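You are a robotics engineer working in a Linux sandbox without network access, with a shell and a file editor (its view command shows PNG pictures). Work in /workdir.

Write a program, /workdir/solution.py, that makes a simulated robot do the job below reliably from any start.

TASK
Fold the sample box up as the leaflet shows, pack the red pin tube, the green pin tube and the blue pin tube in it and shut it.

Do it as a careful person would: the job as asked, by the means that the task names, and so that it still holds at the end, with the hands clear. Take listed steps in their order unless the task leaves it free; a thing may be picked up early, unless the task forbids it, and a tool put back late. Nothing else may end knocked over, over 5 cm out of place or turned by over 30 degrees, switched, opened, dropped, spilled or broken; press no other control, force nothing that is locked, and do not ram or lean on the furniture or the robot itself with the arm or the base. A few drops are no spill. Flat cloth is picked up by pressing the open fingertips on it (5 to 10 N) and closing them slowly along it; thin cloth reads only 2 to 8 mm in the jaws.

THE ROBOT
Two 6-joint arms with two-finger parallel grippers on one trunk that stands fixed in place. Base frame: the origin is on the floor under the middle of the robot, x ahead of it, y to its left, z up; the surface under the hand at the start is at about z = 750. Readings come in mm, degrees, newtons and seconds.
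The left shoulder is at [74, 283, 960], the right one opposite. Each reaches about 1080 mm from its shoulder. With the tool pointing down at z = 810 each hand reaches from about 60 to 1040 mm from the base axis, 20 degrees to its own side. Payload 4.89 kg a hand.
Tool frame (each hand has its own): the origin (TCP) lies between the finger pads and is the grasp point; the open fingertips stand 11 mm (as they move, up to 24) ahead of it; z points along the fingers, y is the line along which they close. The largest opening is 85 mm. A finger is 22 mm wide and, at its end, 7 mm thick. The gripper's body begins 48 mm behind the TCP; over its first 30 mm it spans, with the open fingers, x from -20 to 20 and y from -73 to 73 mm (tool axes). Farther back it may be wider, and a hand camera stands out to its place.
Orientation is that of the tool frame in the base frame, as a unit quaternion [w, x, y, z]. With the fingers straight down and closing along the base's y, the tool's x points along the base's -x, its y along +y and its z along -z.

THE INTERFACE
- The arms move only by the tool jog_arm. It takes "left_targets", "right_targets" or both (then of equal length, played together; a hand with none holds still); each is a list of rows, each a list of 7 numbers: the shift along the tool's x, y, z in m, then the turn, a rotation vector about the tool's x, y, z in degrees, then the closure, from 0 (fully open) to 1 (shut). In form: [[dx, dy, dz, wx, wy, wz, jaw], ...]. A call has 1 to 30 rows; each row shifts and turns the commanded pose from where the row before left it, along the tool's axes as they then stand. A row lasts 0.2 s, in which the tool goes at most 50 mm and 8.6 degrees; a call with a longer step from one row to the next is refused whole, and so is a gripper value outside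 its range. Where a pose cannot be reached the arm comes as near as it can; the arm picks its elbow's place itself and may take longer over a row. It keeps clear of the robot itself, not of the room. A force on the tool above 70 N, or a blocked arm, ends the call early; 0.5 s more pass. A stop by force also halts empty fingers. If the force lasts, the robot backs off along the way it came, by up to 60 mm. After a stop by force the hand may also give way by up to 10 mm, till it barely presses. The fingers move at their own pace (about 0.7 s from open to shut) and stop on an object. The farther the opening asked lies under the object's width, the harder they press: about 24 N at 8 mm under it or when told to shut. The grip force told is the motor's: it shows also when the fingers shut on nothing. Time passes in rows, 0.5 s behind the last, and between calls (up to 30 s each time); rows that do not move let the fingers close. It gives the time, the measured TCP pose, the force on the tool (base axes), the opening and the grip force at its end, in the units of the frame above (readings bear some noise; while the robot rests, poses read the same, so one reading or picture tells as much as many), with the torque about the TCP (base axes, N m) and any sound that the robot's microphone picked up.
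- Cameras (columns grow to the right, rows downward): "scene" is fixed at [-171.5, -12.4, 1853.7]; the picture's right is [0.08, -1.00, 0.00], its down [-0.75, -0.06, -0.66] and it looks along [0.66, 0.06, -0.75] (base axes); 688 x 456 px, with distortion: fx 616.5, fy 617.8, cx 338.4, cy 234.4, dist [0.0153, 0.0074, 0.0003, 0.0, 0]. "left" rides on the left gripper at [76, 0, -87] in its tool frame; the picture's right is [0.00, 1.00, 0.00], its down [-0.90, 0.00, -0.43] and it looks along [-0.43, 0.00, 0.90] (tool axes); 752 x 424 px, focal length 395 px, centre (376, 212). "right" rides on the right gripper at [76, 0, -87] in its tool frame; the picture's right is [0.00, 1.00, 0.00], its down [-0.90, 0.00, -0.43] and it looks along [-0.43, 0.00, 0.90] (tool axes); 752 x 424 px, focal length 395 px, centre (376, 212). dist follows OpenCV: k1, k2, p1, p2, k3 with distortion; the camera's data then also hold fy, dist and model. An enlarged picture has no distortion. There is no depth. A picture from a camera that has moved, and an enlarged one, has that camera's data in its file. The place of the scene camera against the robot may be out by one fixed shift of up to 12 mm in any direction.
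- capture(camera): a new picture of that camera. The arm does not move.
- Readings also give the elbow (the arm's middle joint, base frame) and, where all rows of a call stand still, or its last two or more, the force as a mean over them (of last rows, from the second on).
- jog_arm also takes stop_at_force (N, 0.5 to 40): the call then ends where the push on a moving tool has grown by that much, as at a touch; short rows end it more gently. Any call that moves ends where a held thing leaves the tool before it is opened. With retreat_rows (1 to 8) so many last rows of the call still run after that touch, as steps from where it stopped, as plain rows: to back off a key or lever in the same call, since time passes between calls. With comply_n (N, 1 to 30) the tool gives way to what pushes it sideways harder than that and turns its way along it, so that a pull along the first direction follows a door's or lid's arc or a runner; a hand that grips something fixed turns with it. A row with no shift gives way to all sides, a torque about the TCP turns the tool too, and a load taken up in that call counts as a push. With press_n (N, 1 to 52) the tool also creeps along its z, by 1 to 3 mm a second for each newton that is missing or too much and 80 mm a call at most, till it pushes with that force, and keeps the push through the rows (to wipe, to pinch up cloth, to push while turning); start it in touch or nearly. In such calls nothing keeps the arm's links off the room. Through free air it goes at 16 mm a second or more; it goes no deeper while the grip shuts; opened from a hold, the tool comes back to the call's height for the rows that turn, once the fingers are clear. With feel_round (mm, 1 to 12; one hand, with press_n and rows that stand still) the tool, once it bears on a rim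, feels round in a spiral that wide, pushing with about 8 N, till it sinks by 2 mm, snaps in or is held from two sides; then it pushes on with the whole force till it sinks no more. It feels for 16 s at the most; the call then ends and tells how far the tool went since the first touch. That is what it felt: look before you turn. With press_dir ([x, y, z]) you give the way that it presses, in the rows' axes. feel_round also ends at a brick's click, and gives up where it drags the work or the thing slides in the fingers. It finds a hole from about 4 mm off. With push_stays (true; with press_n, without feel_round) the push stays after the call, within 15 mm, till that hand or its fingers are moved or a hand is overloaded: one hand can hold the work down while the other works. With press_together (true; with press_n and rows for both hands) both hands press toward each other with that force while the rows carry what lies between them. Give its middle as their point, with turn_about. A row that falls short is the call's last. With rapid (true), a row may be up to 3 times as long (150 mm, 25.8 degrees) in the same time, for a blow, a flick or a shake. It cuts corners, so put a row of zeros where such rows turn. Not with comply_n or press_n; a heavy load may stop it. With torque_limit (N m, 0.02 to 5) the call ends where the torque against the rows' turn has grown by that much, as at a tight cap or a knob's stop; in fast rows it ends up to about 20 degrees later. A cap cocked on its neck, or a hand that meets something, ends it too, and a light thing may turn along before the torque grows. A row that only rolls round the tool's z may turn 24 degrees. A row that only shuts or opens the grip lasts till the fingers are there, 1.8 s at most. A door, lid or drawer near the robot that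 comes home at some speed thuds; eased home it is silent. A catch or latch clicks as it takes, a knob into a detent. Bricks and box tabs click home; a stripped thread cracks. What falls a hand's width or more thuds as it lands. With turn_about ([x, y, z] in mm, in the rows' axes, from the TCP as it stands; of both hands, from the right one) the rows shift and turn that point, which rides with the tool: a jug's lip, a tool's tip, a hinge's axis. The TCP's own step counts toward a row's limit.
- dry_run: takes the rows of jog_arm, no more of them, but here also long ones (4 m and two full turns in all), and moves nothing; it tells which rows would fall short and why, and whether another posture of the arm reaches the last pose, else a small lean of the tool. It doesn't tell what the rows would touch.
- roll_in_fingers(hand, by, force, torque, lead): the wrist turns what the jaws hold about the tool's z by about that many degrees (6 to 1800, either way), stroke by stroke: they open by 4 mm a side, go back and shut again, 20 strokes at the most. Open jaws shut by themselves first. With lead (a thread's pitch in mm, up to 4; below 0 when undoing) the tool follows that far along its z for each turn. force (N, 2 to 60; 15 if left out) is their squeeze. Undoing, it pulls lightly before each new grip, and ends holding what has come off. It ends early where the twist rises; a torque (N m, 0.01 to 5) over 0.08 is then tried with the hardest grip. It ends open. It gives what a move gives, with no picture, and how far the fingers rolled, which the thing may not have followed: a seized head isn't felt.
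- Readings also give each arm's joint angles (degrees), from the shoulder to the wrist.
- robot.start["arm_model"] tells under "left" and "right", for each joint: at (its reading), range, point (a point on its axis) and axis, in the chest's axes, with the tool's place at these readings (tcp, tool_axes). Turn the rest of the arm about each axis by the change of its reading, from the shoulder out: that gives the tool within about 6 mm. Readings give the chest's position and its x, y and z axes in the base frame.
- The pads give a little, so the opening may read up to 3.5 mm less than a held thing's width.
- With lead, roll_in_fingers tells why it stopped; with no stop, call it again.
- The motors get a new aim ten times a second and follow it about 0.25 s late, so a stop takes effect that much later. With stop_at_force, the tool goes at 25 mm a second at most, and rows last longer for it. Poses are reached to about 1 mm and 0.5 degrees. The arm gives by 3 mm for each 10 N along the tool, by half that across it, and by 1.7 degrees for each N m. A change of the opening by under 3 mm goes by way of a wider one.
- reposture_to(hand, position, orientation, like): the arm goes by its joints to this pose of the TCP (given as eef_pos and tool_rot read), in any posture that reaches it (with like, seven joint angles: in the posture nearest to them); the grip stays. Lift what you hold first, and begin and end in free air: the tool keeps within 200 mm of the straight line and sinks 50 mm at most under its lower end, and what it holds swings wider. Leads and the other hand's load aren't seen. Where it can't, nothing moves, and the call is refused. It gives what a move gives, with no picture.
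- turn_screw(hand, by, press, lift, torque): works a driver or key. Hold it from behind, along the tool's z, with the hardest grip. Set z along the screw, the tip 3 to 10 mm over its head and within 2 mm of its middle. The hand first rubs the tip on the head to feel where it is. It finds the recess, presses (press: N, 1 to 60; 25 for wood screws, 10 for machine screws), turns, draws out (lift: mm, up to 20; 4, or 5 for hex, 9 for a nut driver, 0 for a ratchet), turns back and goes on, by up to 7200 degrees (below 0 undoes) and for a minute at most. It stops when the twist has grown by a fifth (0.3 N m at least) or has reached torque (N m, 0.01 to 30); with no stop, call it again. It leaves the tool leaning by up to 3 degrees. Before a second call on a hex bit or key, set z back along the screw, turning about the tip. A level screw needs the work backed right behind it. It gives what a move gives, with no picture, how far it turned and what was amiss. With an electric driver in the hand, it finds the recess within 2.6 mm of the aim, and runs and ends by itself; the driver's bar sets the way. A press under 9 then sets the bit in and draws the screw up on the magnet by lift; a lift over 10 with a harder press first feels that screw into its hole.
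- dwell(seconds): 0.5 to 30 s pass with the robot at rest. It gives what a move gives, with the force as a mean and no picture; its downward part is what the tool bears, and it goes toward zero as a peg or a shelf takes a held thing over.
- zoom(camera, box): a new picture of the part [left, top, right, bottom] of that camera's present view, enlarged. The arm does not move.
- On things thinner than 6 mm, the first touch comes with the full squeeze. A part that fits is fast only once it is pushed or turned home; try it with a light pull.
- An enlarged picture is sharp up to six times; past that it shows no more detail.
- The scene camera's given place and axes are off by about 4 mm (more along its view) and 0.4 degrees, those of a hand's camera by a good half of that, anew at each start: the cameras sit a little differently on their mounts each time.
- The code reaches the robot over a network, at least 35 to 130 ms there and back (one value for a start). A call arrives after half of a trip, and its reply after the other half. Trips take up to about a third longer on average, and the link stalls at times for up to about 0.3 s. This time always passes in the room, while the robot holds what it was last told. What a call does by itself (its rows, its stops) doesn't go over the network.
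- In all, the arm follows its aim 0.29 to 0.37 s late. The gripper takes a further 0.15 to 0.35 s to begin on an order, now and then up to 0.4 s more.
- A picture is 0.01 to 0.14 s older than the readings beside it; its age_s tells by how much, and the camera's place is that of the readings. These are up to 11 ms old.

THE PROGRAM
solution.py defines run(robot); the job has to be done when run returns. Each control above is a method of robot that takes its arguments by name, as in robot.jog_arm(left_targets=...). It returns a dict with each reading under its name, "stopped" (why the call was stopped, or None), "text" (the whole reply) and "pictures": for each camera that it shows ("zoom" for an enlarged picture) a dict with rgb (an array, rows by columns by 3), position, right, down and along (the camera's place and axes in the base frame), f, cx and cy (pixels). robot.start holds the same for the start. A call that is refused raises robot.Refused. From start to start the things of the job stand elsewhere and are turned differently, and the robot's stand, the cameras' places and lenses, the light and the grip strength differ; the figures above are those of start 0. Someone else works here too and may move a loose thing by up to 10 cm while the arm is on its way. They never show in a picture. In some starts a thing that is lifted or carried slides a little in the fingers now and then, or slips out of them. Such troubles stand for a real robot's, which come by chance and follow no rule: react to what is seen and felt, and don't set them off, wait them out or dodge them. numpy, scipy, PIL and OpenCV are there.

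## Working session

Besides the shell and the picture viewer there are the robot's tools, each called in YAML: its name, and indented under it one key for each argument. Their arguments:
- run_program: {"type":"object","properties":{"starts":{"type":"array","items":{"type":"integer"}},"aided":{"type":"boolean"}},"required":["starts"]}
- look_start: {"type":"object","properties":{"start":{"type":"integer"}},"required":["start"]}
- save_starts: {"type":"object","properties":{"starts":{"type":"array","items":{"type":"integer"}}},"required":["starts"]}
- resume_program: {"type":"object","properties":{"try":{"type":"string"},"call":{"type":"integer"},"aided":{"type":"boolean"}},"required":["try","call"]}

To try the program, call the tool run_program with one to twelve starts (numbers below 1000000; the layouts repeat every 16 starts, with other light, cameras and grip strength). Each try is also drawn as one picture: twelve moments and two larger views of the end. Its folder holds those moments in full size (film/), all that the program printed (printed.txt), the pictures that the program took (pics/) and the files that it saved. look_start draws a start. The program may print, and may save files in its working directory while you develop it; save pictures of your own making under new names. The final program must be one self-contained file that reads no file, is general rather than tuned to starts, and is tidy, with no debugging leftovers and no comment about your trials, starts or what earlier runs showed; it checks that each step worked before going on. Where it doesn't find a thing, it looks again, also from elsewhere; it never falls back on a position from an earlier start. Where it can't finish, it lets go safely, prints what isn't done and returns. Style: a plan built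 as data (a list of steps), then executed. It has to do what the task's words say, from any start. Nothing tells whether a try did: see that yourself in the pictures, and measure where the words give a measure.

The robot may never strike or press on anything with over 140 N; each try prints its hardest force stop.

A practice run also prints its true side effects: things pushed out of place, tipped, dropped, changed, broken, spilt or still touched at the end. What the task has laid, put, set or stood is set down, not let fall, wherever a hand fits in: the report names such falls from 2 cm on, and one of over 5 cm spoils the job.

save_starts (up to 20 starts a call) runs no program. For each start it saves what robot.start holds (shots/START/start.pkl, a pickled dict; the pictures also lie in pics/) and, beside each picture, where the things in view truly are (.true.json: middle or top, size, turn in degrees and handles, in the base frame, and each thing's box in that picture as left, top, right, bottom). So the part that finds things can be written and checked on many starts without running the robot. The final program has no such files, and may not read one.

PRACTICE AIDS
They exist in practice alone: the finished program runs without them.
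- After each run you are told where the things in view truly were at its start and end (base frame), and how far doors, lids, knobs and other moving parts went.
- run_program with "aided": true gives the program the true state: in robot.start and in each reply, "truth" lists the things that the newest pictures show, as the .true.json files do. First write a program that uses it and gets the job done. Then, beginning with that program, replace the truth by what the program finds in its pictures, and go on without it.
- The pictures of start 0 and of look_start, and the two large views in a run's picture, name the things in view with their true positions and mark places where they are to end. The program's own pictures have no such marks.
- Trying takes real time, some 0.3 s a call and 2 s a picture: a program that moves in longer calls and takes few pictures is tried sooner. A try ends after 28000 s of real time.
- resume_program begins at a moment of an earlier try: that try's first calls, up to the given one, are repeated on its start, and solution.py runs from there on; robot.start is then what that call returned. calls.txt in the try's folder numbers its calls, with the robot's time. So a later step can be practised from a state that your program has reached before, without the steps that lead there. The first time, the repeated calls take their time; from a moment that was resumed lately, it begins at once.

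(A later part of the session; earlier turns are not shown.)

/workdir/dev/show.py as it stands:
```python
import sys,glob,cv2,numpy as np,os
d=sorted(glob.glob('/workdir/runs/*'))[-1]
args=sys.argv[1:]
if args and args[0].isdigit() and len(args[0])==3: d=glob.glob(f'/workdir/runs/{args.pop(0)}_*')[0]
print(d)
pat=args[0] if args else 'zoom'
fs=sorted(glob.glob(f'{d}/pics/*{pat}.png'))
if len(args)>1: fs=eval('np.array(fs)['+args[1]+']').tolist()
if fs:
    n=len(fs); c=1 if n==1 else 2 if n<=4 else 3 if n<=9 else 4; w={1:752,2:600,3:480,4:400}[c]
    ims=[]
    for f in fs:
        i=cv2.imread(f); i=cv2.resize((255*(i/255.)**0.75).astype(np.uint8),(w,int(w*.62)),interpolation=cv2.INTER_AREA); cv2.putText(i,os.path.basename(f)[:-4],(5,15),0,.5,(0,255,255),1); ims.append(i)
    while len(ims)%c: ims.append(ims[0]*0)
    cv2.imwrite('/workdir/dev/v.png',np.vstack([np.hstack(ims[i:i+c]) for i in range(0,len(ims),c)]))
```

resume_program:
  try: "037_start2"
  call: 77
  aided: true

```text
start 2: the program ran to its end; ended at 299 s after 70 calls; force stops 0; side effects: none; picture: runs/038_start2/film.png
truly, at the start (base frame, mm): sample box middle [774.0, 191.0, 751.0], turned -92.0 degrees; red pin tube middle [644.0, -185.0, 760.0], turned -102.0 degrees; sample box inside top [776.0, 191.0, 753.0], turned -92.0 degrees; green pin tube middle [721.0, -77.0, 760.0], turned -87.0 degrees; blue pin tube middle [833.0, -149.0, 760.0], turned 14.0 degrees; sample box inner wall middle [654.0, 195.0, 751.0], turned to 0.0 degrees (shut 90.0, open 0.0); sample box wall top middle [676.0, 194.0, 751.0], turned to -0.0 degrees (shut 90.0, open 0.0); sample box front wall middle [698.0, 194.0, 751.0], turned to -0.0 degrees (shut 90.0, open 0.0); sample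 box left front ear middle [701.0, 309.0, 751.0], turned to 0.0 degrees (shut 90.0, open 0.0); sample box right front ear middle [693.0, 78.0, 751.0], turned to 0.0 degrees (shut 90.0, open 0.0); sample box left side middle [778.0, 307.0, 751.0], turned to 0.0 degrees (shut 90.0, open 0.0); sample box right side middle [770.0, 76.0, 751.0], turned to 0.0 degrees (shut 90.0, open 0.0); sample box back wall middle [850.0, 189.0, 751.0], turned to -0.0 degrees (shut 90.0, open 0.0); sample box left back ear middle [853.0, 304.0, 751.0], turned to 0.0 degrees (shut 90.0, open 0.0)
truly, at the end (base frame, mm): sample box middle [692.0, 104.0, 752.0], turned -1.0 degrees; red pin tube middle [644.0, -185.0, 760.0], turned -102.0 degrees; sample box inside top [692.0, 106.0, 753.0], turned -1.0 degrees; green pin tube middle [770.0, -218.0, 760.0], turned 179.0 degrees; blue pin tube middle [833.0, -149.0, 760.0], turned 14.0 degrees; sample box left front ear middle [592.0, 29.0, 770.0], turned to -1.0 degrees (shut 90.0, open 0.0); sample box left back ear middle [594.0, 180.0, 770.0], turned to -1.0 degrees (shut 90.0, open 0.0); sample box left lid wing middle [588.0, 254.0, 752.0], turned to 0.0 degrees (shut 90.0, open 0.0); sample box inner wall middle [691.0, -16.0, 752.0], turned to -0.0 degrees (shut 90.0, open 0.0); sample box lid middle [694.0, 251.0, 752.0], turned to -0.0 degrees (shut 90.0, open 0.0); sample box wall top middle [691.0, 6.0, 752.0], turned to -0.0 degrees (shut 90.0, open 0.0); sample box lid flap middle [695.0, 317.0, 752.0], turned to -0.0 degrees (shut 90.0, open 0.0); sample box front wall middle [692.0, 29.0, 752.0], turned to 0.1 degrees (shut 90.0, open 0.0); sample box left side middle [593.0, 105.0, 771.0], turned to 82.8 degrees (shut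 90.0, open 0.0); sample box back wall middle [693.0, 180.0, 752.0], turned to 0.0 degrees (shut 90.0, open 0.0); sample box right front ear middle [793.0, 27.0, 770.0], turned to -7.0 degrees (shut 90.0, open 0.0)
truly, parts that move: sample box inner wall turns from 90 (shut) to 0 (open) degrees: 0 at the start, 0 to 0 on the way, -0 at the end; sample box wall top turns from 90 (shut) to 0 (open) degrees: -0 at the start, -0 to -0 on the way, -0 at the end; sample box front wall turns from 90 (shut) to 0 (open) degrees: -0 at the start, -0 to 0.1 on the way, 0.1 at the end; sample box left front ear turns from 90 (shut) to 0 (open) degrees: 0 at the start, -10.5 to 0.1 on the way, -1 at the end; sample box right front ear turns from 90 (shut) to 0 (open) degrees: 0 at the start, -18.3 to 0.2 on the way, -7 at the end; sample box left side turns from 90 (shut) to 0 (open) degrees: 0 at the start, 0 to 139.2 on the way, 82.8 at the end; sample box right side turns from 90 (shut) to 0 (open) degrees: 0 at the start, 0 to 142.3 on the way, 84.8 at the end; sample box back wall turns from 90 (shut) to 0 (open) degrees: -0 at the start, -0 to 0.2 on the way, 0 at the end
```

```bash
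cd /workdir/dev; ./l '038*' | sed 's/\.0//g' | head -32; python3 show.py zoom 0:9
```

```text
## 78 fold up the second side
 cast 42 left [-40 0 4] lean -180 15
 peek 89 2/36 LS83 [694 104 -1] [[-0, 0, -1], [-6, -5, 29]] [0.2, 0]
 peek 91 4/36 LS83 [694 104 -1] [[1, -1, 0], [-4, -5, 28]] [0.2, 0]
 peek 93 6/36 RS4 LS83 [691 105 -1] [[23, 0, 1], [-12, -4, 30]] [0.2, 0]
 peek 95 8/36 RS8 LS83 [691 105 -1] [[22, -1, 0], [-12, -3, 30]] [0.2, 0]
 peek 97 10/36 RS19 LS83 [691 105 -1] [[20, -1, 2], [-12, -2, 30]] [0.2, 0]
 peek 99 12/36 RS32 LS83 [691 105 -1] [[15, 0, 4], [-13, -3, 29]] [0.2, 0]
 peek 101 14/36 RS43 LS83 [691 105 -1] [[14, 2, 6], [-12, -3, 29]] [0.2, 0]
 peek 103 16/36 RS50 LS83 [691 105 -1] [[11, 2, 7], [-11, -3, 29]] [0.2, 0]
 peek 105 18/36 RS21 LS83 [691 105 -1] [[0, 0, -0], [-10, -2, 29]] [0.2, 0]
 peek 107 20/36 RS21 LS83 [691 105 -1] [[-0, -0, -1], [-9, -3, 29]] [0.2, 0]
 peek 109 22/36 RS30 LS83 [692 105 -1] [[5, 1, 0], [-9, -2, 29]] [0.2, 0]
 peek 111 24/36 RS46 LS83 [692 105 -1] [[3, 1, -2], [-9, -1, 29]] [0.2, 0]
 peek 113 26/36 RS62 LS83 [692 105 -1] [[3, 1, -2], [-9, -2, 29]] [0.2, 0]
 peek 115 28/36 RS80 LS83 [692 105 -1] [[3, 1, -2], [-9, -2, 29]] [0.2, 0]
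 peek 117 30/36 RS97 LS83 [692 105 -1] [[4, 0, -1], [-8, -1, 29]] [0.2, 0]
 peek 119 32/36 RS112 LS83 [692 105 -1] [[3, -1, 0], [-8, -1, 29]] [0.2, 0]
 peek 121 34/36 RS130 LS83 [692 105 -1] [[3, 0, 2], [-9, -1, 28]] [0.2, 0]
 peek 123 36/36 RS139 RFE-8 RBE-8 LS83 [692 105 -1] [[8, 2, 5], [-9, -2, 29]] [0.2, 0]
 peek 126 2/13 RS135 RFE-7 RBE-7 LS83 [692 105 -1] [[1, -1, 2], [-8, -1, 29]] [0.2, 0]
 peek 128 4/13 RS118 RFE-7 RBE-7 LS83 [692 105 -1] [[1, 1, 0], [-7, -2, 29]] [0.2, 0]
 peek 130 6/13 RS102 RFE-7 RBE-7 LS83 [692 105 -1] [[0, -0, 0], [-7, -2, 29]] [0.2, 0]
 peek 132 8/13 RS85 RFE-7 RBE-7 LS83 [692 105 -1] [[-1, -1, -1], [-7, -1, 29]] [0.2, 0]
 peek 134 10/13 RS85 RFE-7 RBE-7 LS83 [692 105 -1] [[-1, 0, 0], [-6, -2, 30]] [0.2, 0]
 peek 136 12/13 RS85 RFE-7 RBE-7 LS83 [692 105 -1] [[1, 0, 0], [-7, -0, 29]] [0.2, 0]
 peek 138 14/13 RS85 RFE-7 RBE-7 LS83 [692 105 -1] [[0, -0, 0], [-6, -1, 30]] [0.2, 0]
 look 147 t299 [692.3 105.6 -0.7] RS85 RFE-7 RBE-7 LS83 err [0.3 1.6 0.3] 
/workdir/runs/038_start2
```

```bash
cd /workdir; ls; ls dev src; wc -l src/*; cat dev/mk
```

```text
dev
pics
runs
shots
solution.py
src
start0
dev:
a.txt
b.txt
boxm.py
cam.py
e1.py
e10.py
e11.py
e12.py
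e13.py
e14.py
e15.py
e2.py
e3.py
e4.py
e5.py
e6.py
e7.py
e8.py
e9.py
ed.py
f
fake.py
g1.py
kin.py
l
lay.py
leaflets.pkl
lf.py
lib0.py
mk
s
sc0.png
sc1.png
sc2.png
sc3.png
show.py
top.py
tr.py
v.png
v1.py
v2.py
w.png

src:
p1.py
p2.py
p3.py
p4.py
p5.py
t_collect.py
t_dev.py
  282 src/p1.py
  110 src/p2.py
  249 src/p3.py
  187 src/p4.py
  624 src/p5.py
   42 src/t_collect.py
   76 src/t_dev.py
 1570 total
#!/usr/bin/env python3
"""mk [true] [stop=NAME] [resume=RUN:STEP_PREFIX] [extra=file] | final"""
import sys,pickle,glob
A=dict((a.split('=',1)+[True])[:2] for a in sys.argv[1:])
s=''.join(open(f'/workdir/src/p{i}.py').read().rstrip('\n')+'\n\n\n' for i in range(1,6)).rstrip('\n')+'\n'
if 'final' not in A:
    R=None
    if 'resume' in A:
        run,step=A['resume'].split(':'); d=glob.glob(f'/workdir/runs/{run}')[0]
        R=next(x for x in pickle.load(open(d+'/data.pkl','rb'))['states'] if x['step'].startswith(step)); print(d.split('/')[-1],'call',R['call'],R['step'])
    s+=f"\nTRUE_FOLDS={'true' in A}\nPEEK={A.get('peek')!r}\nSTOP={A.get('stop')!r}\nRESUME={R!r}\n"+open('/workdir/src/t_dev.py').read()
    if 'extra' in A: s+=open('/workdir/dev/'+A['extra']).read()
compile(s,'solution.py','exec'); open('/workdir/solution.py','w').write(s)
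```

```bash
cd /workdir; cat src/p1.py src/p2.py
```

```text
"""Fold the sample box, pack the three pin tubes in it and shut it.

Lengths are in mm, angles in degrees and poses are 4 x 4 matrices. A path is a
list of (tool pose, finger gap) pairs. The box frame has its origin on the table
under the middle of the base, x along the long side and y toward the lid.
"""
import itertools
import re
from collections import namedtuple
from functools import partial

import cv2
import numpy as np
from scipy.optimize import least_squares
from scipy.spatial import cKDTree
from scipy.spatial.transform import Rotation

TABLE = 750.0
UP = np.array([0.0, 0.0, 1.0])
X_AXIS = np.array([1.0, 0.0, 0.0])
Y_AXIS = np.array([0.0, 1.0, 0.0])


class Trouble(Exception):
    """A step cannot go on as planned."""


# ---------------------------------------------------------------- geometry

def unit(v):
    return np.asarray(v, float) / np.linalg.norm(v)


def cross(a, b):
    return np.array([a[1] * b[2] - a[2] * b[1], a[2] * b[0] - a[0] * b[2], a[0] * b[1] - a[1] * b[0]])


def heading(angle):
    return np.array([np.cos(np.radians(angle)), np.sin(np.radians(angle))])


def bearing(v):
    return np.degrees(np.arctan2(v[1], v[0]))


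def wrap(angle):
    return (angle + 180) % 360 - 180


def spin(vector):
    return cv2.Rodrigues(np.radians(np.asarray(vector, float)))[0]


def turn_between(a, b):
    return Rotation.from_matrix(a[:3, :3].T @ b[:3, :3]).as_rotvec(degrees=True)


def pose(position=(0, 0, 0), axes=np.eye(3)):
    m = np.eye(4)
    m[:3, :3], m[:3, 3] = axes, position
    return m


def planar(x, y, yaw=0.0, z=0.0):
    return pose((x, y, z), spin(UP * yaw))


def lifted(m, height):
    return pose(UP * height) @ m


def carried(m, points):
    return np.asarray(points, float) @ m[:3, :3].T + m[:3, 3]


def seen_from(m, points):
    return (np.asarray(points, float) - m[:3, 3]) @ m[:3, :3]


def axes_of(z, x):
    z = unit(z)
    x = unit(x - z * (z @ x))
    return np.array([x, cross(z, x), z]).T


def leaning(azimuth, tilt):
    """Tool z when the wrist leans toward the azimuth."""
    cos, sin = heading(tilt)
    return -np.array([*(heading(azimuth) * sin), cos])


def with_point_at(position, axes, point):
    return pose(np.asarray(position, float) - axes @ point, axes)


ROLLS = (np.eye(4), planar(0, 0, 180))


def placed(path, frame, roll=ROLLS[0]):
    return [(frame @ m @ roll, gap) for m, gap in path]


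def some(items, count):
    return [items[i] for i in np.unique(np.linspace(0, len(items) - 1, count).round().astype(int))]


# ---------------------------------------------------------------- the robot's shape

SIGN = {"left": 1, "right": -1}
OTHER = {"left": "right", "right": "left"}
SHOULDER = {hand: np.array([60.0, 420.0 * s, 960.0]) for hand, s in SIGN.items()}
UPPER_ARM, FOREARM, WRIST_OFFSET, WRIST_LINK, HAND_LENGTH = 425.0, 392.0, 134.0, 100.0, 242.0
OPEN = 85.0
FINGER_HALF_WIDTH = 11.0
FINGER_PROFILE = ((0.0, 0.0), (4.9, 0.0), (12.3, 7.5))  # (out from the pad, back from the tip)
ASIDE = {hand: pose((430, 400 * s, 1080), axes_of(-UP, -X_AXIS)) for hand, s in SIGN.items()}

Posture = namedtuple("Posture", "reach margin roll link spheres")


def tip_length(gap):
    """How far the fingertips stand ahead of the TCP."""
    return np.sqrt(57.1 ** 2 - (gap / 2 - 6) ** 2) - 33.0


TIP = np.array([0.0, 0.0, tip_length(0)])
TIP_CORNERS = np.array([(x * half, y * out, -back) for x in (-1, 1) for y in (-1, 1)
                        for half, (out, back) in zip((FINGER_HALF_WIDTH, 7), FINGER_PROFILE[1:])])


def hand_spheres(gap):
    tip, half = tip_length(gap), gap / 2
    finger = np.array([(0, half + 3, tip - 9, 11), (0, half + 5, tip - 28, 13), (0, half + 17, tip - 46, 17),
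                       (0, 0.3 * gap + 36, tip - 67, 18), (0, 0.12 * gap + 52, -62 - 0.28 * gap, 17),
                       (0, 20, -85, 25)])
    body = [(0, 0, -62, 25), (0, 0, -120, 41), (0, 0, -160, 41), (0, 0, -200, 42), (0, 0, -242, 48),
            (0, 0, -270, 42), (-40, 0, -100, 25), (82, 0, -98, 24), (55, 0, -110, 12)]
    return np.vstack([finger, finger * (1, -1, 1, 1), body])


def posture(hand, m, gap=0.0):
    """The elbow-up posture for a tool pose: spare reach, least spare of all limits, and covering spheres."""
    s, z, shoulder = SIGN[hand], m[:3, 2], SHOULDER[hand]
    wrist = m[:3, 3] - HAND_LENGTH * z
    span = (wrist - shoulder)[:2]
    skew = np.degrees(np.arcsin(min(1.0, WRIST_OFFSET / np.hypot(*span))))
    ahead = np.array([*heading(bearing(span) + s * skew), 0])
    across = cross(UP, ahead)
    link = unit(cross(z, across))
    knuckle = wrist - WRIST_LINK * link
    end = knuckle + s * WRIST_OFFSET * across
    length = np.linalg.norm(end - shoulder)
    along = min(UPPER_ARM, (length ** 2 + UPPER_ARM ** 2 - FOREARM ** 2) / (2 * length))
    line = (end - shoulder) / length
    elbow = shoulder + along * line + np.sqrt(max(0.0, UPPER_ARM ** 2 - along ** 2)) * cross(line, across)
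    roll = bearing((-link @ m[:3, 0], link @ m[:3, 1]))
    reach = min(UPPER_ARM + FOREARM - 5 - length, length - 150)
    margin = min(reach, 175 - abs(roll), 78 - abs(np.degrees(np.arcsin(z @ across))))
    arm = [((knuckle + wrist) / 2, 42), (knuckle, 48), (knuckle - 25 * s * across, 42), ((knuckle + end) / 2, 42),
           (end, 48), (elbow, 62), (elbow - 138 * s * across, 65)]
    arm += [(elbow + (end - elbow) * k / 7, 42) for k in range(1, 7)]
    spheres = hand_spheres(gap)
    spheres[:, :3] = carried(m, spheres[:, :3])
    return Posture(reach, margin, roll, link, np.vstack([spheres, [(*p, r) for p, r in arm]]))


def clearance(a, b):
    return (np.linalg.norm(a[:, None, :3] - b[None, :, :3], axis=2) - a[:, None, 3] - b[None, :, 3]).min()


def hand_distance(m, points):
    """Least distance from a shut hand, taken as rounded slabs, to the points."""
    if len(points) == 0:
        return np.inf
    slabs = np.array([  # x range, two (|y|, z) ends, radius
        (-11, 11, 3, 21, 3, -11, 3), (-7, 7, 8, 13, 8, -16, 4.8), (-14.5, 14.5, 7, -20, 26, -25, 7),
        (-17.5, 17.5, 26, -25, 54, -60, 7), (-19.5, 19.5, 9, -30, 13, -76, 6), (-12, 12, 0, -66, 15, -85, 22),
        (-10, 10, 30, -80, 54, -60, 8), (-37.5, 37.5, 0, -135, 0, -260, 37.5), (-30, 30, 0, -108, 30, -108, 8),
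        (-53, -28, 0, -96, 0, -104, 18), (63, 100, 0, -95, 0, -100, 17)])
    local = seen_from(m, points)
    offset = np.c_[abs(local[:, 1]), local[:, 2]][:, None] - slabs[:, 2:4]
    run = slabs[:, 4:6] - slabs[:, 2:4]
    share = np.clip((offset * run).sum(-1) / (run * run).sum(-1), 0, 1)
    radial = np.linalg.norm(offset - share[..., None] * run, axis=-1) - slabs[:, 6]
    axial = np.maximum(slabs[:, 0] - local[:, :1], local[:, :1] - slabs[:, 1])
    return np.hypot(np.maximum(radial, 0), np.maximum(axial, 0)).min()


def glide(hand, a, b):
    """Poses on the straight line from a to b that roll the way the wrist's range allows."""
    first, last = posture(hand, a).roll, posture(hand, b).roll
    count = int(max(abs(last - first) / 15, np.linalg.norm(a[:3, 3] - b[:3, 3]) / 75)) + 1
    poses = []
    for share in np.arange(1, count) / count:
        position, z = a[:3, 3] + (b - a)[:3, 3] * share, unit(a[:3, 2] + (b - a)[:3, 2] * share)
        link = posture(hand, pose(position, axes_of(z, X_AXIS))).link
        poses.append(pose(position, axes_of(z, -link)) @ planar(0, 0, first + (last - first) * share))
    return poses + [b]


class Arms:
    """Turns paths into jog rows and keeps track of the commanded poses."""

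    def __init__(self, robot):
        self.robot = robot
        self.reading = robot.dwell(seconds=0.5)
        self.aim = {hand: self.measured(hand) for hand in SIGN}
        self.gap = {hand: float(np.clip(self.opening(hand), 0, OPEN)) for hand in SIGN}
        self.clicks = 0

    def measured(self, hand):
        w, x, y, z = self.reading[hand + "_tool_rot"]
        return pose(self.reading[hand + "_eef_pos"], Rotation.from_quat([x, y, z, w]).as_matrix())

    def opening(self, hand):
        return self.reading[hand + "_finger_gap"]

    def force(self, hand):
        return np.array(self.reading[hand + "_force"])

    def spheres(self, hand):
        return posture(hand, self.aim[hand], self.gap[hand]).spheres

    def note(self, reading):
        self.reading = reading
        self.clicks += sum(line.count("click") for line in reading["text"].splitlines() if line.startswith("heard"))

    def wait(self, seconds):
        self.note(self.robot.dwell(seconds=seconds))

    def grip(self, hand, gap):
        self.move({hand: [(self.aim[hand], gap)] * 3})

    def shift(self, hand, by, step=8):
        self.move({hand: [(pose(by) @ self.aim[hand], self.gap[hand])] * 2}, step)

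    def settle(self, hand):
        """In free air, drop the error that has built up between the aim and the true pose."""
        here = self.measured(hand)
        if np.linalg.norm(turn_between(here, self.aim[hand])) < 0.6:
            here[:3, :3] = self.aim[hand][:3, :3]
        self.aim[hand] = here

    def subdivided(self, paths, step, turn):
        now = {hand: (self.aim[hand], self.gap[hand]) for hand in paths}
        rows = []
        for i in range(max(map(len, paths.values()))):
            goal = {hand: path[min(i, len(path) - 1)] for hand, path in paths.items()}
            legs = {hand: ((goal[hand][0] - m)[:3, 3], turn_between(m, goal[hand][0]), goal[hand][1] - gap)
                    for hand, (m, gap) in now.items()}
            count = 1 + int(max(max(np.linalg.norm(shift) / step, np.linalg.norm(twist) / turn)
                                for shift, twist, _ in legs.values()))
            for share in np.arange(1, count + 1) / count:
                rows.append({hand: (pose(shift * share) @ now[hand][0] @ pose(axes=spin(twist * share)),
                                    now[hand][1] + widen * share) for hand, (shift, twist, widen) in legs.items()})
            now = goal
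        return rows

    def move(self, paths, step=40, turn=8, carrying=False, **options):
        """Play the hands' paths together. Returns whether they were followed to the end."""
        rows = self.subdivided(paths, step, turn)
        while rows:
            targets = {hand + "_targets": [] for hand in paths}
            for row in rows[:30]:
                for hand, (m, gap) in row.items():
                    shift, twist = seen_from(self.aim[hand], m[:3, 3]) / 1000, turn_between(self.aim[hand], m)
                    closure = np.clip(1 - gap / OPEN, 0, 1)
                    targets[hand + "_targets"].append([float(v) for v in (*shift, *twist, closure)])
                    self.aim[hand], self.gap[hand] = m, gap
            self.note(self.robot.jog_arm(**targets, **options))
            done, why = 30, self.reading["stopped"]
            if why:
                for hand in paths:
                    self.aim[hand] = self.measured(hand)
                row = re.search(r"row (\d+)", why)
                if carrying or "left the tool" not in why:
                    return False
                done = int(row.group(1)) if row else 30
            rows = rows[done:]
        return True


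# ---------------------------------------------------------------- the box

CARD = 3.0
HALF_LENGTH, HALF_WIDTH = 96.5, 56.6
SIDE, WALL, WALL_TOP, INNER_WALL, LID, WING, FLAP = 37.6, 38.0, 6.7, 35.6, 102.9, 29.7, 28.9
RIM = WALL + CARD
BLANK_MIDDLE = np.array([0.0, 43.0, 0.0])
TUBE_LENGTH, TUBE_WIDTH, SLEEVE_LENGTH = 160.0, 20.0, 84.0

Panel = namedtuple("Panel", "parent hinge outline")


def mirrored(points):
    return [(-x, y) for x, y in reversed(points)]


def build_panels():
    """The flat blank. A hinge frame has x pointing from the crease out over its panel."""
    def panel(parent, x, y, direction, outline):
        return Panel(parent, planar(x, y, direction), np.array(outline, float))

    def across(parent, y, half):
        return panel(parent, 0, y, 90 * np.sign(y), half + mirrored(half))

    panels = {
        "base": across(None, 0, [(96.5, -56.6), (96.5, 56.6)]),
        "front wall": across("base", -56.6, [(97.8, -94.7), (97.8, -56.6)]),
        "wall top": across("front wall", -94.7, [(93, -101.4), (93.2, -94.7)]),
        "inner wall": across("wall top", -101.4, [(35.7, -137), (37.3, -140), (68.5, -140), (70.5, -137),
                                                  (90.5, -137), (93, -101.4)]),
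        "back wall": across("base", 56.6, [(96.3, 56.6), (96.3, 94.6)]),
        "lid": across("back wall", 94.6, [(92.6, 94.6), (92.6, 197.5)]),
        "flap": across("lid", 197.5, [(87, 197.5), (76, 226.4)])}
    for end, s, turned in (("right", 1, list), ("left", -1, mirrored)):
        side = end + " side"
        panels[side] = panel("base", 96.5 * s, 0, 90 - 90 * s,
                             turned([(96.5, -54.5), (134.2, -54.5), (134.2, 54.5), (96.5, 54.5)]))
        panels[end + " front ear"] = panel(side, 116 * s, -53.1, -90, turned(
            [(99.5, -53.1), (99.5, -102), (122.3, -102), (132.3, -82.5), (132.3, -53.1)]))
        panels[end + " back ear"] = panel(side, 116 * s, 53.1, 90, turned(
            [(99.5, 53.1), (132.3, 53.1), (132.3, 79), (122.3, 98.5), (99.5, 98.5)]))
        panels[end + " wing"] = panel("lid", 92 * s, 155, 90 - 90 * s, turned(
            [(92, 101.3), (99, 102.7), (106, 108), (113, 117), (121.7, 133), (121.7, 178.5), (92, 190)]))
    return panels


def rim_samples(outline, spacing=4.0):
    """Points along an anticlockwise outline, and the outward normals there."""
    points, normals = [], []
    for a, b in zip(outline, np.roll(outline, -1, axis=0)):
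        count = int(np.linalg.norm(b - a) / spacing) + 1
        points += [(*(a + (b - a) * (k + 0.5) / count), 0) for k in range(count)]
        normals += [unit([b[1] - a[1], a[0] - b[0], 0])] * count
    return np.array(points), np.array(normals)


def face_samples(outline, spacing=9.0):
    grid = itertools.product(*(np.arange(lo + 6, hi, spacing) for lo, hi in zip(outline.min(0), outline.max(0))))
    inside = [(x, y, 0) for x, y in grid if cv2.pointPolygonTest(np.float32(outline), (x, y), True) > 3]
    return np.vstack([rim_samples(outline)[0], np.reshape(inside, (-1, 3))])


PANELS = build_panels()
RIMS = {name: rim_samples(panel.outline) for name, panel in PANELS.items()}
FACES = {name: face_samples(panel.outline) for name, panel in PANELS.items()}


class Box(namedtuple("Box", "place angles")):
    """Where the box lies (x, y, yaw) and how far each crease is folded."""

    @property
    def frame(self):
        return planar(*self.place, z=TABLE)

    @property
    def middle(self):
        return carried(self.frame, BLANK_MIDDLE)

    def at(self, place):
        return Box(np.array(place, float), self.angles)

    def centred(self, middle, yaw):
        return self.at((*(middle[:2] - (spin(UP * yaw) @ BLANK_MIDDLE)[:2]), yaw))

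    def folded(self, angles):
        return Box(self.place, {**self.angles, **angles})

    def panel_poses(self):
        poses = {"base": lifted(self.frame, CARD / 2)}
        for name, (parent, hinge, _) in PANELS.items():
            if parent:
                crease, fold = hinge[:3, 3], spin(-hinge[:3, 1] * self.angles[name])
                poses[name] = poses[parent] @ with_point_at(crease, fold, crease)
        return poses

    def points(self):
        return np.vstack([carried(m, FACES[name]) for name, m in self.panel_poses().items()])

    def raised_points(self):
        points = self.points()
        return points[points[:, 2] > TABLE + 7]

    def faces(self):
        return [carried(m, np.c_[PANELS[name].outline, np.full(len(PANELS[name].outline), z)])
                for name, m in self.panel_poses().items() for z in (-CARD / 2, CARD / 2)]


FLAT = Box(np.zeros(3), dict.fromkeys(PANELS, 0.0))
```

```bash
cd /workdir; cat src/p3.py
```

```text
# ---------------------------------------------------------------- seeing

CAMERA = np.array([76.0, 0.0, -87.0])
COLOURS = ("red", "green", "blue")


def viewpoint(target, offset, behind):
    """Tool pose that puts the camera at target + offset, looking past the open fingers at the target."""
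    axes = axes_of(-np.asarray(offset, float), np.array([*heading(behind), 0])) @ spin(Y_AXIS * 21)
    return with_point_at(np.add(target, offset), axes, CAMERA)


def sample(image, pixels):
    pixels = np.float32(pixels)
    values = cv2.remap(image, pixels.reshape(len(pixels), -1, 2), None, cv2.INTER_LINEAR)
    return values.reshape(pixels.shape[:-1] + image.shape[2:])


class Picture:
    """A hand camera's picture, balanced so that the table is grey."""

    def __init__(self, hand, data, mounts, spheres):
        self.hand, self.mounts = hand, mounts
        self.nominal = pose(data["position"], axes_of(data["along"], np.array(data["right"])))
        self.focal, self.centre = data["f"], np.array([data["cx"], data["cy"]]) - 0.5
        self.shape = data["rgb"].shape[:2]
        self.free = np.zeros(self.shape, np.float32)
        self.free[2:-2, 2:-2] = 1
        for sphere, depth in zip(spheres, seen_from(self.nominal, spheres[:, :3])[:, 2]):
            if depth > sphere[3] + 20:
                u, v = self.project(sphere[:3])
                cv2.circle(self.free, (int(u), int(v)), int(self.focal * (sphere[3] + 2) / depth), 0, -1)
        rgb = cv2.GaussianBlur(np.float32(data["rgb"]), (0, 0), 0.6) + 6
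        ratio = rgb[self.free > 0][::7]
        ratio = ratio / ratio[:, 1:2]
        warmth = ratio[:, 0] / ratio[:, 2]
        self.rgb = rgb / np.median(ratio[warmth < np.percentile(warmth, 45)], axis=0)
        red, green, blue = np.log(self.rgb).transpose(2, 0, 1)
        self.warmth, self.tint, self.light = red - blue, green - (red + blue) / 2, green
        self.card = np.clip((self.warmth - 0.1) / 0.2, 0, 1) * (self.tint > -0.03) * (self.tint < 0.2)

    @property
    def camera(self):
        mount = self.mounts[self.hand]
        return self.nominal @ pose(mount[:3], spin(mount[3:]))

    def project(self, points):
        local = seen_from(self.camera, points)
        return self.focal * local[..., :2] / np.maximum(local[..., 2:], 20) + self.centre

    def on_plane(self, pixels, height):
        camera = self.camera
        rays = np.c_[(np.asarray(pixels, float) - self.centre) / self.focal, np.ones(len(pixels))] @ camera[:3, :3].T
        return camera[:3, 3] + rays * (height - camera[2, 3]) / np.minimum(rays[:, 2:], -0.05)

    def silhouette(self, faces):
        mask = np.zeros(self.shape, np.float32)
        corners = np.int32(self.project(np.vstack(faces)) * 16)
        for face in np.split(corners, np.cumsum([len(face) for face in faces])[:-1]):
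            cv2.fillPoly(mask, [face], 1, cv2.LINE_8, 4)
        return mask


def table_grid(middle, half, cell):
    steps = np.arange(-half, half + cell / 2, cell)
    x, y = np.meshgrid(middle[0] + steps, middle[1] + steps, indexing="ij")
    return np.dstack([x, y, np.full(x.shape, TABLE + CARD)])


def search_box(pictures, box, radius):
    """Coarse place of a box with known folds: card inside its outline, none just outside."""
    cell, half = 5.0, 260
    grid = table_grid(box.middle, radius + half, cell)
    maps = [sample((2 * p.card - 1) * p.free, p.project(grid)) for p in pictures]
    patches = [p.project(table_grid(box.middle, half, cell)) for p in pictures]
    found = []
    for yaw in range(-180, 180, 3):
        faces, score = box.centred(box.middle, yaw).faces(), 0
        for picture, seen, patch in zip(pictures, maps, patches):
            inside = sample(picture.silhouette(faces), patch)
            band = np.ones((9, 9), np.uint8)
            template = 2 * inside - cv2.dilate(inside, band) - 0.7 * cv2.erode(inside, band)
            score = score + cv2.matchTemplate(seen, template, cv2.TM_CCORR)
        i, j = np.unravel_index(score.argmax(), score.shape)
        found.append((score[i, j], yaw, box.middle[:2] + cell * np.array([i, j]) - radius))
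    _, yaw, middle = max(found, key=lambda item: item[0])
    return box.centred(middle, yaw)


def match_outline(picture, box, span):
    """Pairs points of the box's outline with the card's edge in the picture.

    Returns the points (per panel, in the flat blank), the edge pixels, the outline's normals
    there, and how many points were in view.
    """
    mask, offsets = picture.silhouette(box.faces()), np.arange(-span - 2, span + 2.1, 0.5)
    excess = np.float32(picture.rgb[..., 0] - picture.rgb[..., 2]) * (picture.tint > -0.05)
    points, pixels, directions, in_view = {}, [np.zeros((0, 2))], [np.zeros((0, 2))], 0
    for name, m in box.panel_poses().items():
        rim, outward = RIMS[name]
        at, ahead, out, over = picture.project(carried(m, [rim, rim + np.cross(UP, outward), rim + outward, rim + UP]))
        normal = (ahead - at)[:, ::-1] * (1, -1)
        normal *= (np.sign(((out - at) * normal).sum(1)) / (np.linalg.norm(normal, axis=1) + 1e-9))[:, None]
        face = np.sign(((over - at) * normal).sum(1))[:, None] * CARD / 2
        lines = (at + (over - at) * face)[:, None] + offsets[:, None] * normal[:, None]
        shown = (sample(mask, lines[:, offsets >= 1.5]).max(1) < 0.6) & (sample(picture.free, lines).min(1) > 0.9)
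        profile, card = sample(excess, lines), sample(picture.card, lines)
        drop = (profile[:, 2:-6] - profile[:, 6:-2]) * (card[:, :-8] > 0.5) * (card[:, 8:] < 0.5)
        good = shown & (drop.max(1) > 8)
        weight = np.maximum(drop[good] - 0.6 * drop[good].max(1, keepdims=True), 0)
        pixels.append((lines[good, 4:-4] * weight[..., None]).sum(1) / weight.sum(1, keepdims=True))
        points[name] = (rim + UP * face)[good]
        directions.append(normal[good])
        in_view += shown.sum()
    return points, np.vstack(pixels), np.vstack(directions), in_view


def refine_box(pictures, box, calibrate=False):
    """Fits place and folds to the card's outline. Returns the box and the share of its outline that fits.

    With calibrate, the cameras' places on their mounts are fitted too.
    """
    creases = [name for name, angle in box.angles.items() if angle]
    mounts, hands = pictures[0].mounts, list(SIGN) if calibrate else []
    prior = np.r_[box.place, [box.angles[name] for name in creases], np.zeros(6 * len(hands))]
    spread = np.r_[30, 30, 10, np.full(len(creases), 3.0), [1, 1, 1, 0.15, 0.15, 0.15] * len(hands)]

    def unpacked(values):
        mounts.update(zip(hands, values[3 + len(creases):].reshape(-1, 6)))
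        return box.at(values[:3]).folded(dict(zip(creases, values[3:])))

    def misses(values):
        poses, parts = unpacked(values).panel_poses(), [(values - prior) / spread]
        for picture, (points, pixels, normals, _) in zip(pictures, matches):
            model = picture.project(np.vstack([carried(poses[name], p) for name, p in points.items()]))
            parts.append(((model - pixels) * normals).sum(1))
        return np.concatenate(parts)

    values = prior
    for span in (10, 5, 3):
        matches = [match_outline(picture, unpacked(values), span) for picture in pictures]
        values = least_squares(misses, values, loss="cauchy", f_scale=span / 4, x_scale="jac", max_nfev=15).x
    fitting = (abs(misses(values)[len(prior):]) < 1.5).sum()
    return box.at(unpacked(values).place), fitting / max(60, sum(match[3] for match in matches))


class Leaflet:
    """The leaflet's stand. Its frame has x along the foot, to the robot's left, and y over the free table."""

    DEPTH, HEIGHT = 195.0, 270.0

    def __init__(self, ends, start):
        self.frame = planar(*ends.mean(0), bearing(ends[1] - ends[0]), TABLE)
        self.half = np.linalg.norm(ends[1] - ends[0]) / 2
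        if seen_from(self.frame, start)[1] < 0:
            self.frame = self.frame @ ROLLS[1]

    def clearance(self, spheres):
        """From the stand, taken as a wedge, and from the wall that may be right behind it."""
        x, y, z = seen_from(self.frame, spheres[:, :3]).T
        front = np.maximum((y * self.HEIGHT + z * self.DEPTH) / np.hypot(self.HEIGHT, self.DEPTH), z - self.HEIGHT)
        stand = np.hypot(np.maximum(front, 0), np.maximum(abs(x) - self.half, 0))
        return (np.minimum(stand, y + self.DEPTH - 20) - spheres[:, 3]).min()


def find_leaflet(pictures, box):
    """The foot is the white edge that all views put at the same place on the table and that faces the box."""
    cell = 3.0
    grid = table_grid(box.middle, 660, cell)
    white, views = 0, 0
    for picture in pictures:
        on_card = (picture.silhouette(box.faces()) * picture.free) > 0
        if on_card.sum() < 500:
            continue
        bright = picture.light > np.median(picture.light[on_card]) + 0.08
        paper = np.float32(bright & (abs(picture.warmth) < 0.16))
        pixels = picture.project(grid)
        white = white + sample(paper * picture.free, pixels)
        views = views + sample(picture.free, pixels)
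    agreed = np.uint8((white > 0.65 * views) & (views > 1.5))
    agreed = cv2.morphologyEx(agreed, cv2.MORPH_CLOSE, np.ones((3, 3), np.uint8))
    bare = np.float32((white < 0.35 * views) & (views > 0.5))
    edge = np.argwhere(agreed > cv2.erode(agreed, np.ones((3, 3), np.uint8)))
    if len(edge) < 50:
        return None
    offsets = grid[edge[:, 0], edge[:, 1], :2] - box.middle[:2]
    foot = offsets[:0]
    for direction in range(-180, 180):
        normal = heading(direction)
        near = offsets[sample(bare, (edge - 3 * normal)[:, ::-1]) > 0.9]
        counts = np.histogram(near @ normal, np.arange(120, 520, 2.0))[0]
        line = near[abs(near @ normal - 121 - 2 * np.convolve(counts, np.ones(3), "same").argmax()) < 4]
        foot = max(foot, line, key=len)
    if len(foot) * cell < 200:
        return None
    along = np.linalg.svd(foot - foot.mean(0), full_matrices=False)[2][0]
    spots = np.sort((foot - foot.mean(0)) @ along)
    spots = max(np.split(spots, np.flatnonzero(np.diff(spots) > 60) + 1), key=len)
    return Leaflet(box.middle[:2] + foot.mean(0) + np.outer(spots[[0, -1]], along), box.middle)


def tube_mask(picture, colour):
    red, green, blue = np.log(picture.rgb).transpose(2, 0, 1)
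    lead = {"red": red - green - 0.2, "green": green - np.maximum(red, blue) + 0.1, "blue": blue - red - 0.1}[colour]
    if colour == "blue":
        lead = lead * (blue > green + 0.1)
    return np.uint8(lead > 0.27)


def find_tube(picture, colour, floor=TABLE):
    """A tube's frame on the floor under its middle, x toward the coloured half, and a cost for the sighting."""
    mask = cv2.morphologyEx(tube_mask(picture, colour), cv2.MORPH_CLOSE, np.ones((5, 5), np.uint8))
    blobs = cv2.findContours(mask, cv2.RETR_EXTERNAL, cv2.CHAIN_APPROX_NONE)[0]
    blobs = sorted((blob[:, 0] for blob in blobs if cv2.contourArea(blob) > 12), key=len, reverse=True)
    if not blobs:
        return None
    flats = [picture.on_plane(blob, floor + 0.75 * TUBE_WIDTH)[:, :2] for blob in blobs]
    near = [np.linalg.norm(flat.mean(0) - flats[0].mean(0)) < SLEEVE_LENGTH for flat in flats]
    rim, flat = (np.vstack(list(itertools.compress(parts, near))) for parts in (blobs, flats))
    if sample(picture.free, rim).min() < 0.9:
        return None
    sleeve = np.array(list(itertools.product((-SLEEVE_LENGTH / 2, SLEEVE_LENGTH / 2),
                                             (-TUBE_WIDTH / 2, TUBE_WIDTH / 2), (0, TUBE_WIDTH))))
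    directions = heading(np.arange(0, 360, 6))
    extent = (rim @ directions).max(0)

    def misses(place):
        miss = (picture.project(carried(planar(*place, z=floor), sleeve)) @ directions).max(0) - extent
        return miss - np.clip(miss.mean(), 0, 1.5)

    axis = np.linalg.svd(flat - flat.mean(0), full_matrices=False)[2][0]
    fit = least_squares(misses, [*flat.mean(0), bearing(axis)])
    pixel = np.linalg.norm(picture.camera[:3, 3] - (*fit.x[:2], floor)) / picture.focal
    error = np.sqrt(np.mean(fit.fun ** 2)) * pixel
    if error > 3:
        return None

    def clear_half(frame):
        """How plainly the bare half, with its pin, shows as streaks along the tube."""
        strip = [[(x, y, TUBE_WIDTH / 2) for y in np.arange(-9, 9.1, 1.5)] for x in range(-66, -14, 3)]
        steps = np.diff(sample(picture.light, picture.project(carried(frame, strip))), axis=1)
        return abs(np.median(steps, axis=0)).sum()

    frames = [planar(*fit.x, z=floor) @ roll @ planar((SLEEVE_LENGTH - TUBE_LENGTH) / 2, 0) for roll in ROLLS]
    frames.sort(key=clear_half)
    doubt = 0.2 / (clear_half(frames[1]) - clear_half(frames[0]) + 0.01)
    return frames[1], pixel + error + doubt
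```

```bash
cd /workdir; cat src/p4.py
```

```text
# ---------------------------------------------------------------- strokes
# Fold paths are drawn in a hinge frame's (x, z) plane. A lean tips the wrist outward, along +x.

# One hand pins the card at one of the spots, aiming press mm too deep. The other follows the path,
# waits there for dwell seconds and takes the way back. After it the creases should stand as in folds.
Stroke = namedtuple("Stroke", "path back spots press folds dwell", defaults=(0,))

DOWN = axes_of(-UP, X_AXIS)
FRONT, BACK = PANELS["front wall"].hinge, PANELS["back wall"].hinge
RIDGE = -HALF_WIDTH + WALL_TOP / 2
BASE_SPOTS = [(x, y, CARD) for x in (0, -45, 45) for y in (15, 35)]
STRADDLE = 76.0


def on_card(*legs):
    """A point on the outer face of a chain of panels, each given as (length, fold)."""
    point, angle = np.array([0, CARD / 2]), 0
    for length, fold in legs:
        angle += fold
        point = point + length * heading(angle)
    return point + CARD / 2 * heading(angle - 90)


def standing(point, axes):
    """A shut hand with its tip over the point and its lowest corner at the point's height."""
    return with_point_at(point - UP * (TIP_CORNERS @ axes[2]).min(), axes, TIP)


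def nudge(point, lean):
    """A shut hand with the leading corner of its tip at the point."""
    axes = axes_of(leaning(0, lean), X_AXIS)
    return with_point_at((point[0], 0, point[1]), axes, TIP - FINGER_HALF_WIDTH * X_AXIS), 0.0


def astride(point, lean, gap, out=0.0):
    """An open hand, closing across the crease, with the leading finger's tip at the point."""
    axes = axes_of(leaning(0, lean), Y_AXIS)
    return with_point_at((point[0], 0, point[1]), axes, (0, -gap / 2 - out, tip_length(gap))), gap


def panel_length(name):
    return seen_from(PANELS[name].hinge, RIMS[name][0])[:, 0].max()


def pin_spots(name):
    """Spots on the parent panel that are in line with a push on this panel."""
    distances = {"side": (136, 120), "wing": (122, 105), "flap": (72,)}[name.split()[-1]]
    return carried(PANELS[name].hinge, [(-distance, 0, CARD) for distance in distances])


def prise(length):
    """Presses on a flat panel's edge and takes it up by friction."""
    overlap, top = 8.5, 52
    points = [(length + 7, 8)] + [(length + out, 0) for out in (7, 7, 2, -overlap / 2, -overlap)]
    points += [on_card((length - overlap, angle)) for angle in (*np.linspace(0, top, 9), top)]
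    return [nudge(p, -1) for p in points + [on_card((length + 7, angle)) for angle in (top, top / 2)]]


def sweep(length, first, top, lean=10):
    """Carries a panel's raised edge round on the finger's face."""
    shaft, points = heading(90 - lean), []
    for angle in (*np.arange(first, top, 9), top):
        point = on_card((length, angle)) - 6.5 * shaft if angle < 90 - lean else on_card((length - 6.5, angle))
        lowest = 2 * FINGER_HALF_WIDTH * shaft[0] + 0.5
        points.append(np.array([point[0] - np.interp(angle, (40, 80), (3, 1)), max(point[1], lowest)]))
    return [nudge(p, lean) for p in [points[0] + (11, 0), points[0] + (3, 0)] + points]


def crease(name, now, top, dwell, rest):
    """Overfolds a panel to top, so that it springs back to rest."""
    length, hinge = panel_length(name), PANELS[name].hinge
    path = prise(length) * int(now < 13) + sweep(length, np.clip(now - 20, 15, 50), top)
    back = sweep(length, rest - 30, top)[-2::-1]
    return Stroke(placed(path, hinge), placed(back, hinge), pin_spots(name), 16, {name: rest}, dwell)


def swing_ear(name, top):
    """Leads an ear of a standing side round into the tray."""
    sx, sy = np.sign(PANELS[name].hinge[:2, 3])

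    def directions(angle):
        cos, sin = heading(angle)
        return np.array([-sx * sin, sy * cos, 0]), np.array([sx * cos, sy * sin, 0])

    def behind_ear(angle):
        along, out = directions(angle)
        axes = axes_of(-0.14 * out - UP, directions(top)[1])
        root = np.array([HALF_LENGTH * sx, PANELS[name].hinge[1, 3], np.interp(angle, (0, 60), (8, 12))])
        return standing(root + 36 * along + (CARD / 2 + (TIP_CORNERS @ axes.T @ -out).max()) * out, axes), 0.0

    spots = [(-40 * sx, y, CARD) for y in (0, 25, -25)] + [(0, -25 * sy, CARD)]
    return Stroke([behind_ear(angle) for angle in (*np.arange(-45, top, 10), top, top, top)],
                  [behind_ear(angle) for angle in np.linspace(top - 15, 60, 7)], spots, 6, {name: 84}, 1)


def straighten(name, inward):
    """Pushes a side upright again once its ears are in."""
    path = placed([nudge((x, 22), -1) for x in (25, 12, -inward, -inward)], PANELS[name].hinge)
    return Stroke(path, path[::-1], pin_spots(name), 10, {name: 83})


def prise_inner_wall():
    """Takes up the edge of the inner wall while the front wall still lies flat."""
    points = ((88, 8), (88, 0), (82, 0), (76, 0), (72.5, 0), (71.5, 5), (70, 11), (67, 14), (62, 17), (55, 22), (88, 22))
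    leans = (-1, -1, -1, -1, -1, -1, 0, 10, 14, 14, 10)
    return Stroke(placed(map(nudge, points, leans), FRONT), [], BASE_SPOTS, 18, {"wall top": 4, "inner wall": 24})


def on_inner_wall(wall, bend, distance):
    return on_card((WALL, wall), (WALL_TOP, 20), (distance, bend - 20))


def roll_front_wall(wall, bend):
    """Lifts the front wall by its inner wall, then rolls that over the ears with the tip's trailing corner."""
    firm = max(bend, np.clip(bend + 28, 60, 80))
    path = [nudge((95, 5), 10), nudge((78, 5), 10), nudge((70, 11), 20)]
    if wall > 10:
        path = [nudge(on_inner_wall(wall, firm, 25) + (30, 0), 30)]
    for stage in np.linspace((wall + 3, firm), (85, max(firm, 78)), 12):
        path.append(nudge(on_inner_wall(*stage, 25), np.clip(168 - sum(stage), 0, 30)))
    over = [nudge(on_inner_wall(85, angle, 26) - (2 * FINGER_HALF_WIDTH, 0), 0)
            for angle in np.linspace(max(firm, 80), 165, 10)]
    back = over[::-1] + [nudge((-40, 70), 0)]
    return Stroke(placed(path + over, FRONT), placed(back, FRONT), BASE_SPOTS, 18,
                  {"front wall": 50, "wall top": 33, "inner wall": 60}, 2)


def gather_front_wall(wall, bend):
    """The leading finger of an open hand rolls the creased wall up again, which leaves it between the jaws."""
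    stages = np.linspace((wall, np.clip(bend, 62, 120), 26), (80, np.clip(bend, 77, 120), 31), 12)
    points = [on_inner_wall(*stage) for stage in stages]
    path = [astride(p, 25, 36, 6) for p in [points[0] + (12, 12)] + points]
    path += [astride(on_inner_wall(85, angle, 25), lean, 52 - angle / 5)
             for angle, lean in zip(range(80, 141, 10), (25, 23, 20, 16, 12, 8, 4)) if angle > stages[-1, 1]]
    path += [astride((-15, 20), 0, 20), astride((-14, 14), 0, 18), astride((-8, 14), 0, 9)]
    return Stroke(placed(path, FRONT), [], BASE_SPOTS, 16, {"front wall": 90, "wall top": 45, "inner wall": 45})


def on_lid(wall, lid, distance):
    return on_card((WALL, wall), (distance, lid))


def on_flap(wall, lid, flap, distance):
    return on_card((WALL, wall), (LID, lid), (distance, flap))


def raise_lid():
    """Gets under the creased flap and stands the back wall up by it."""
    folds = [(wall, np.interp(wall, (0, 12, 60), (0, 13, 30))) for wall in (2, *range(6, 91, 6))] + [(90, 36), (90, 42)]
    points = [(170, 10), (150, 10), (144, 10)] + [on_flap(*fold, 62, 8) - 2 * heading(sum(fold)) for fold in folds]
    path = placed([nudge(p, 22) for p in points], BACK)
    return Stroke(path, path[:-12:-1], [(0, RIDGE, RIM)], 12, {"back wall": 46, "lid": 19}, 1)


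def tip_lid(wall, lid, distance):
    """The leading finger of a wide open hand against the raised lid."""
    lean, normal = 32, heading(wall + lid - 90)
    bulk = max((out * heading(-lean) - back * heading(90 - lean)) @ normal for out, back in FINGER_PROFILE)
    return astride(on_lid(wall, lid, distance) + bulk * normal, lean, STRADDLE)


def straddle_lid(ajar, behind=-1.0):
    """One finger backs the back wall while the other holds the lid so many degrees from shut."""
    rear = np.array([behind, 30])
    front = min((on_lid(89, 91 - ajar, distance) for distance in np.arange(50, 80, 0.1)),
                key=lambda point: abs(np.linalg.norm(point - rear) - STRADDLE))
    return astride(front, -bearing(rear - front), STRADDLE)


def bring_lid_over():
    stages = ((40, 15, 85), (50, 22, 85), (62, 28, 85), (75, 32, 75), (85, 34, 70), (90, 36, 70))
    return Stroke(placed([tip_lid(*stage) for stage in stages], BACK), [], [(0, RIDGE, RIM)], 10,
                  {"back wall": 90, "lid": 42})


def bend_flap(ajar, flap, shift=(0, 0)):
    """A shut hand, coming from the front, against the flap of the lid that is held ajar."""
    x, z = on_flap(89, 91 - ajar, flap, 19) + shift
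    return placed([nudge((-x, z), 15)], ROLLS[1])[0]


def leaning_poses(spots, tilts):
    for spot, azimuth, tilt, sign in itertools.product(spots, range(0, 360, 20), tilts, (1, -1)):
        z = leaning(azimuth, tilt)
        yield standing(np.array(spot, float), axes_of(z, sign * cross(z, UP))), tilt
```

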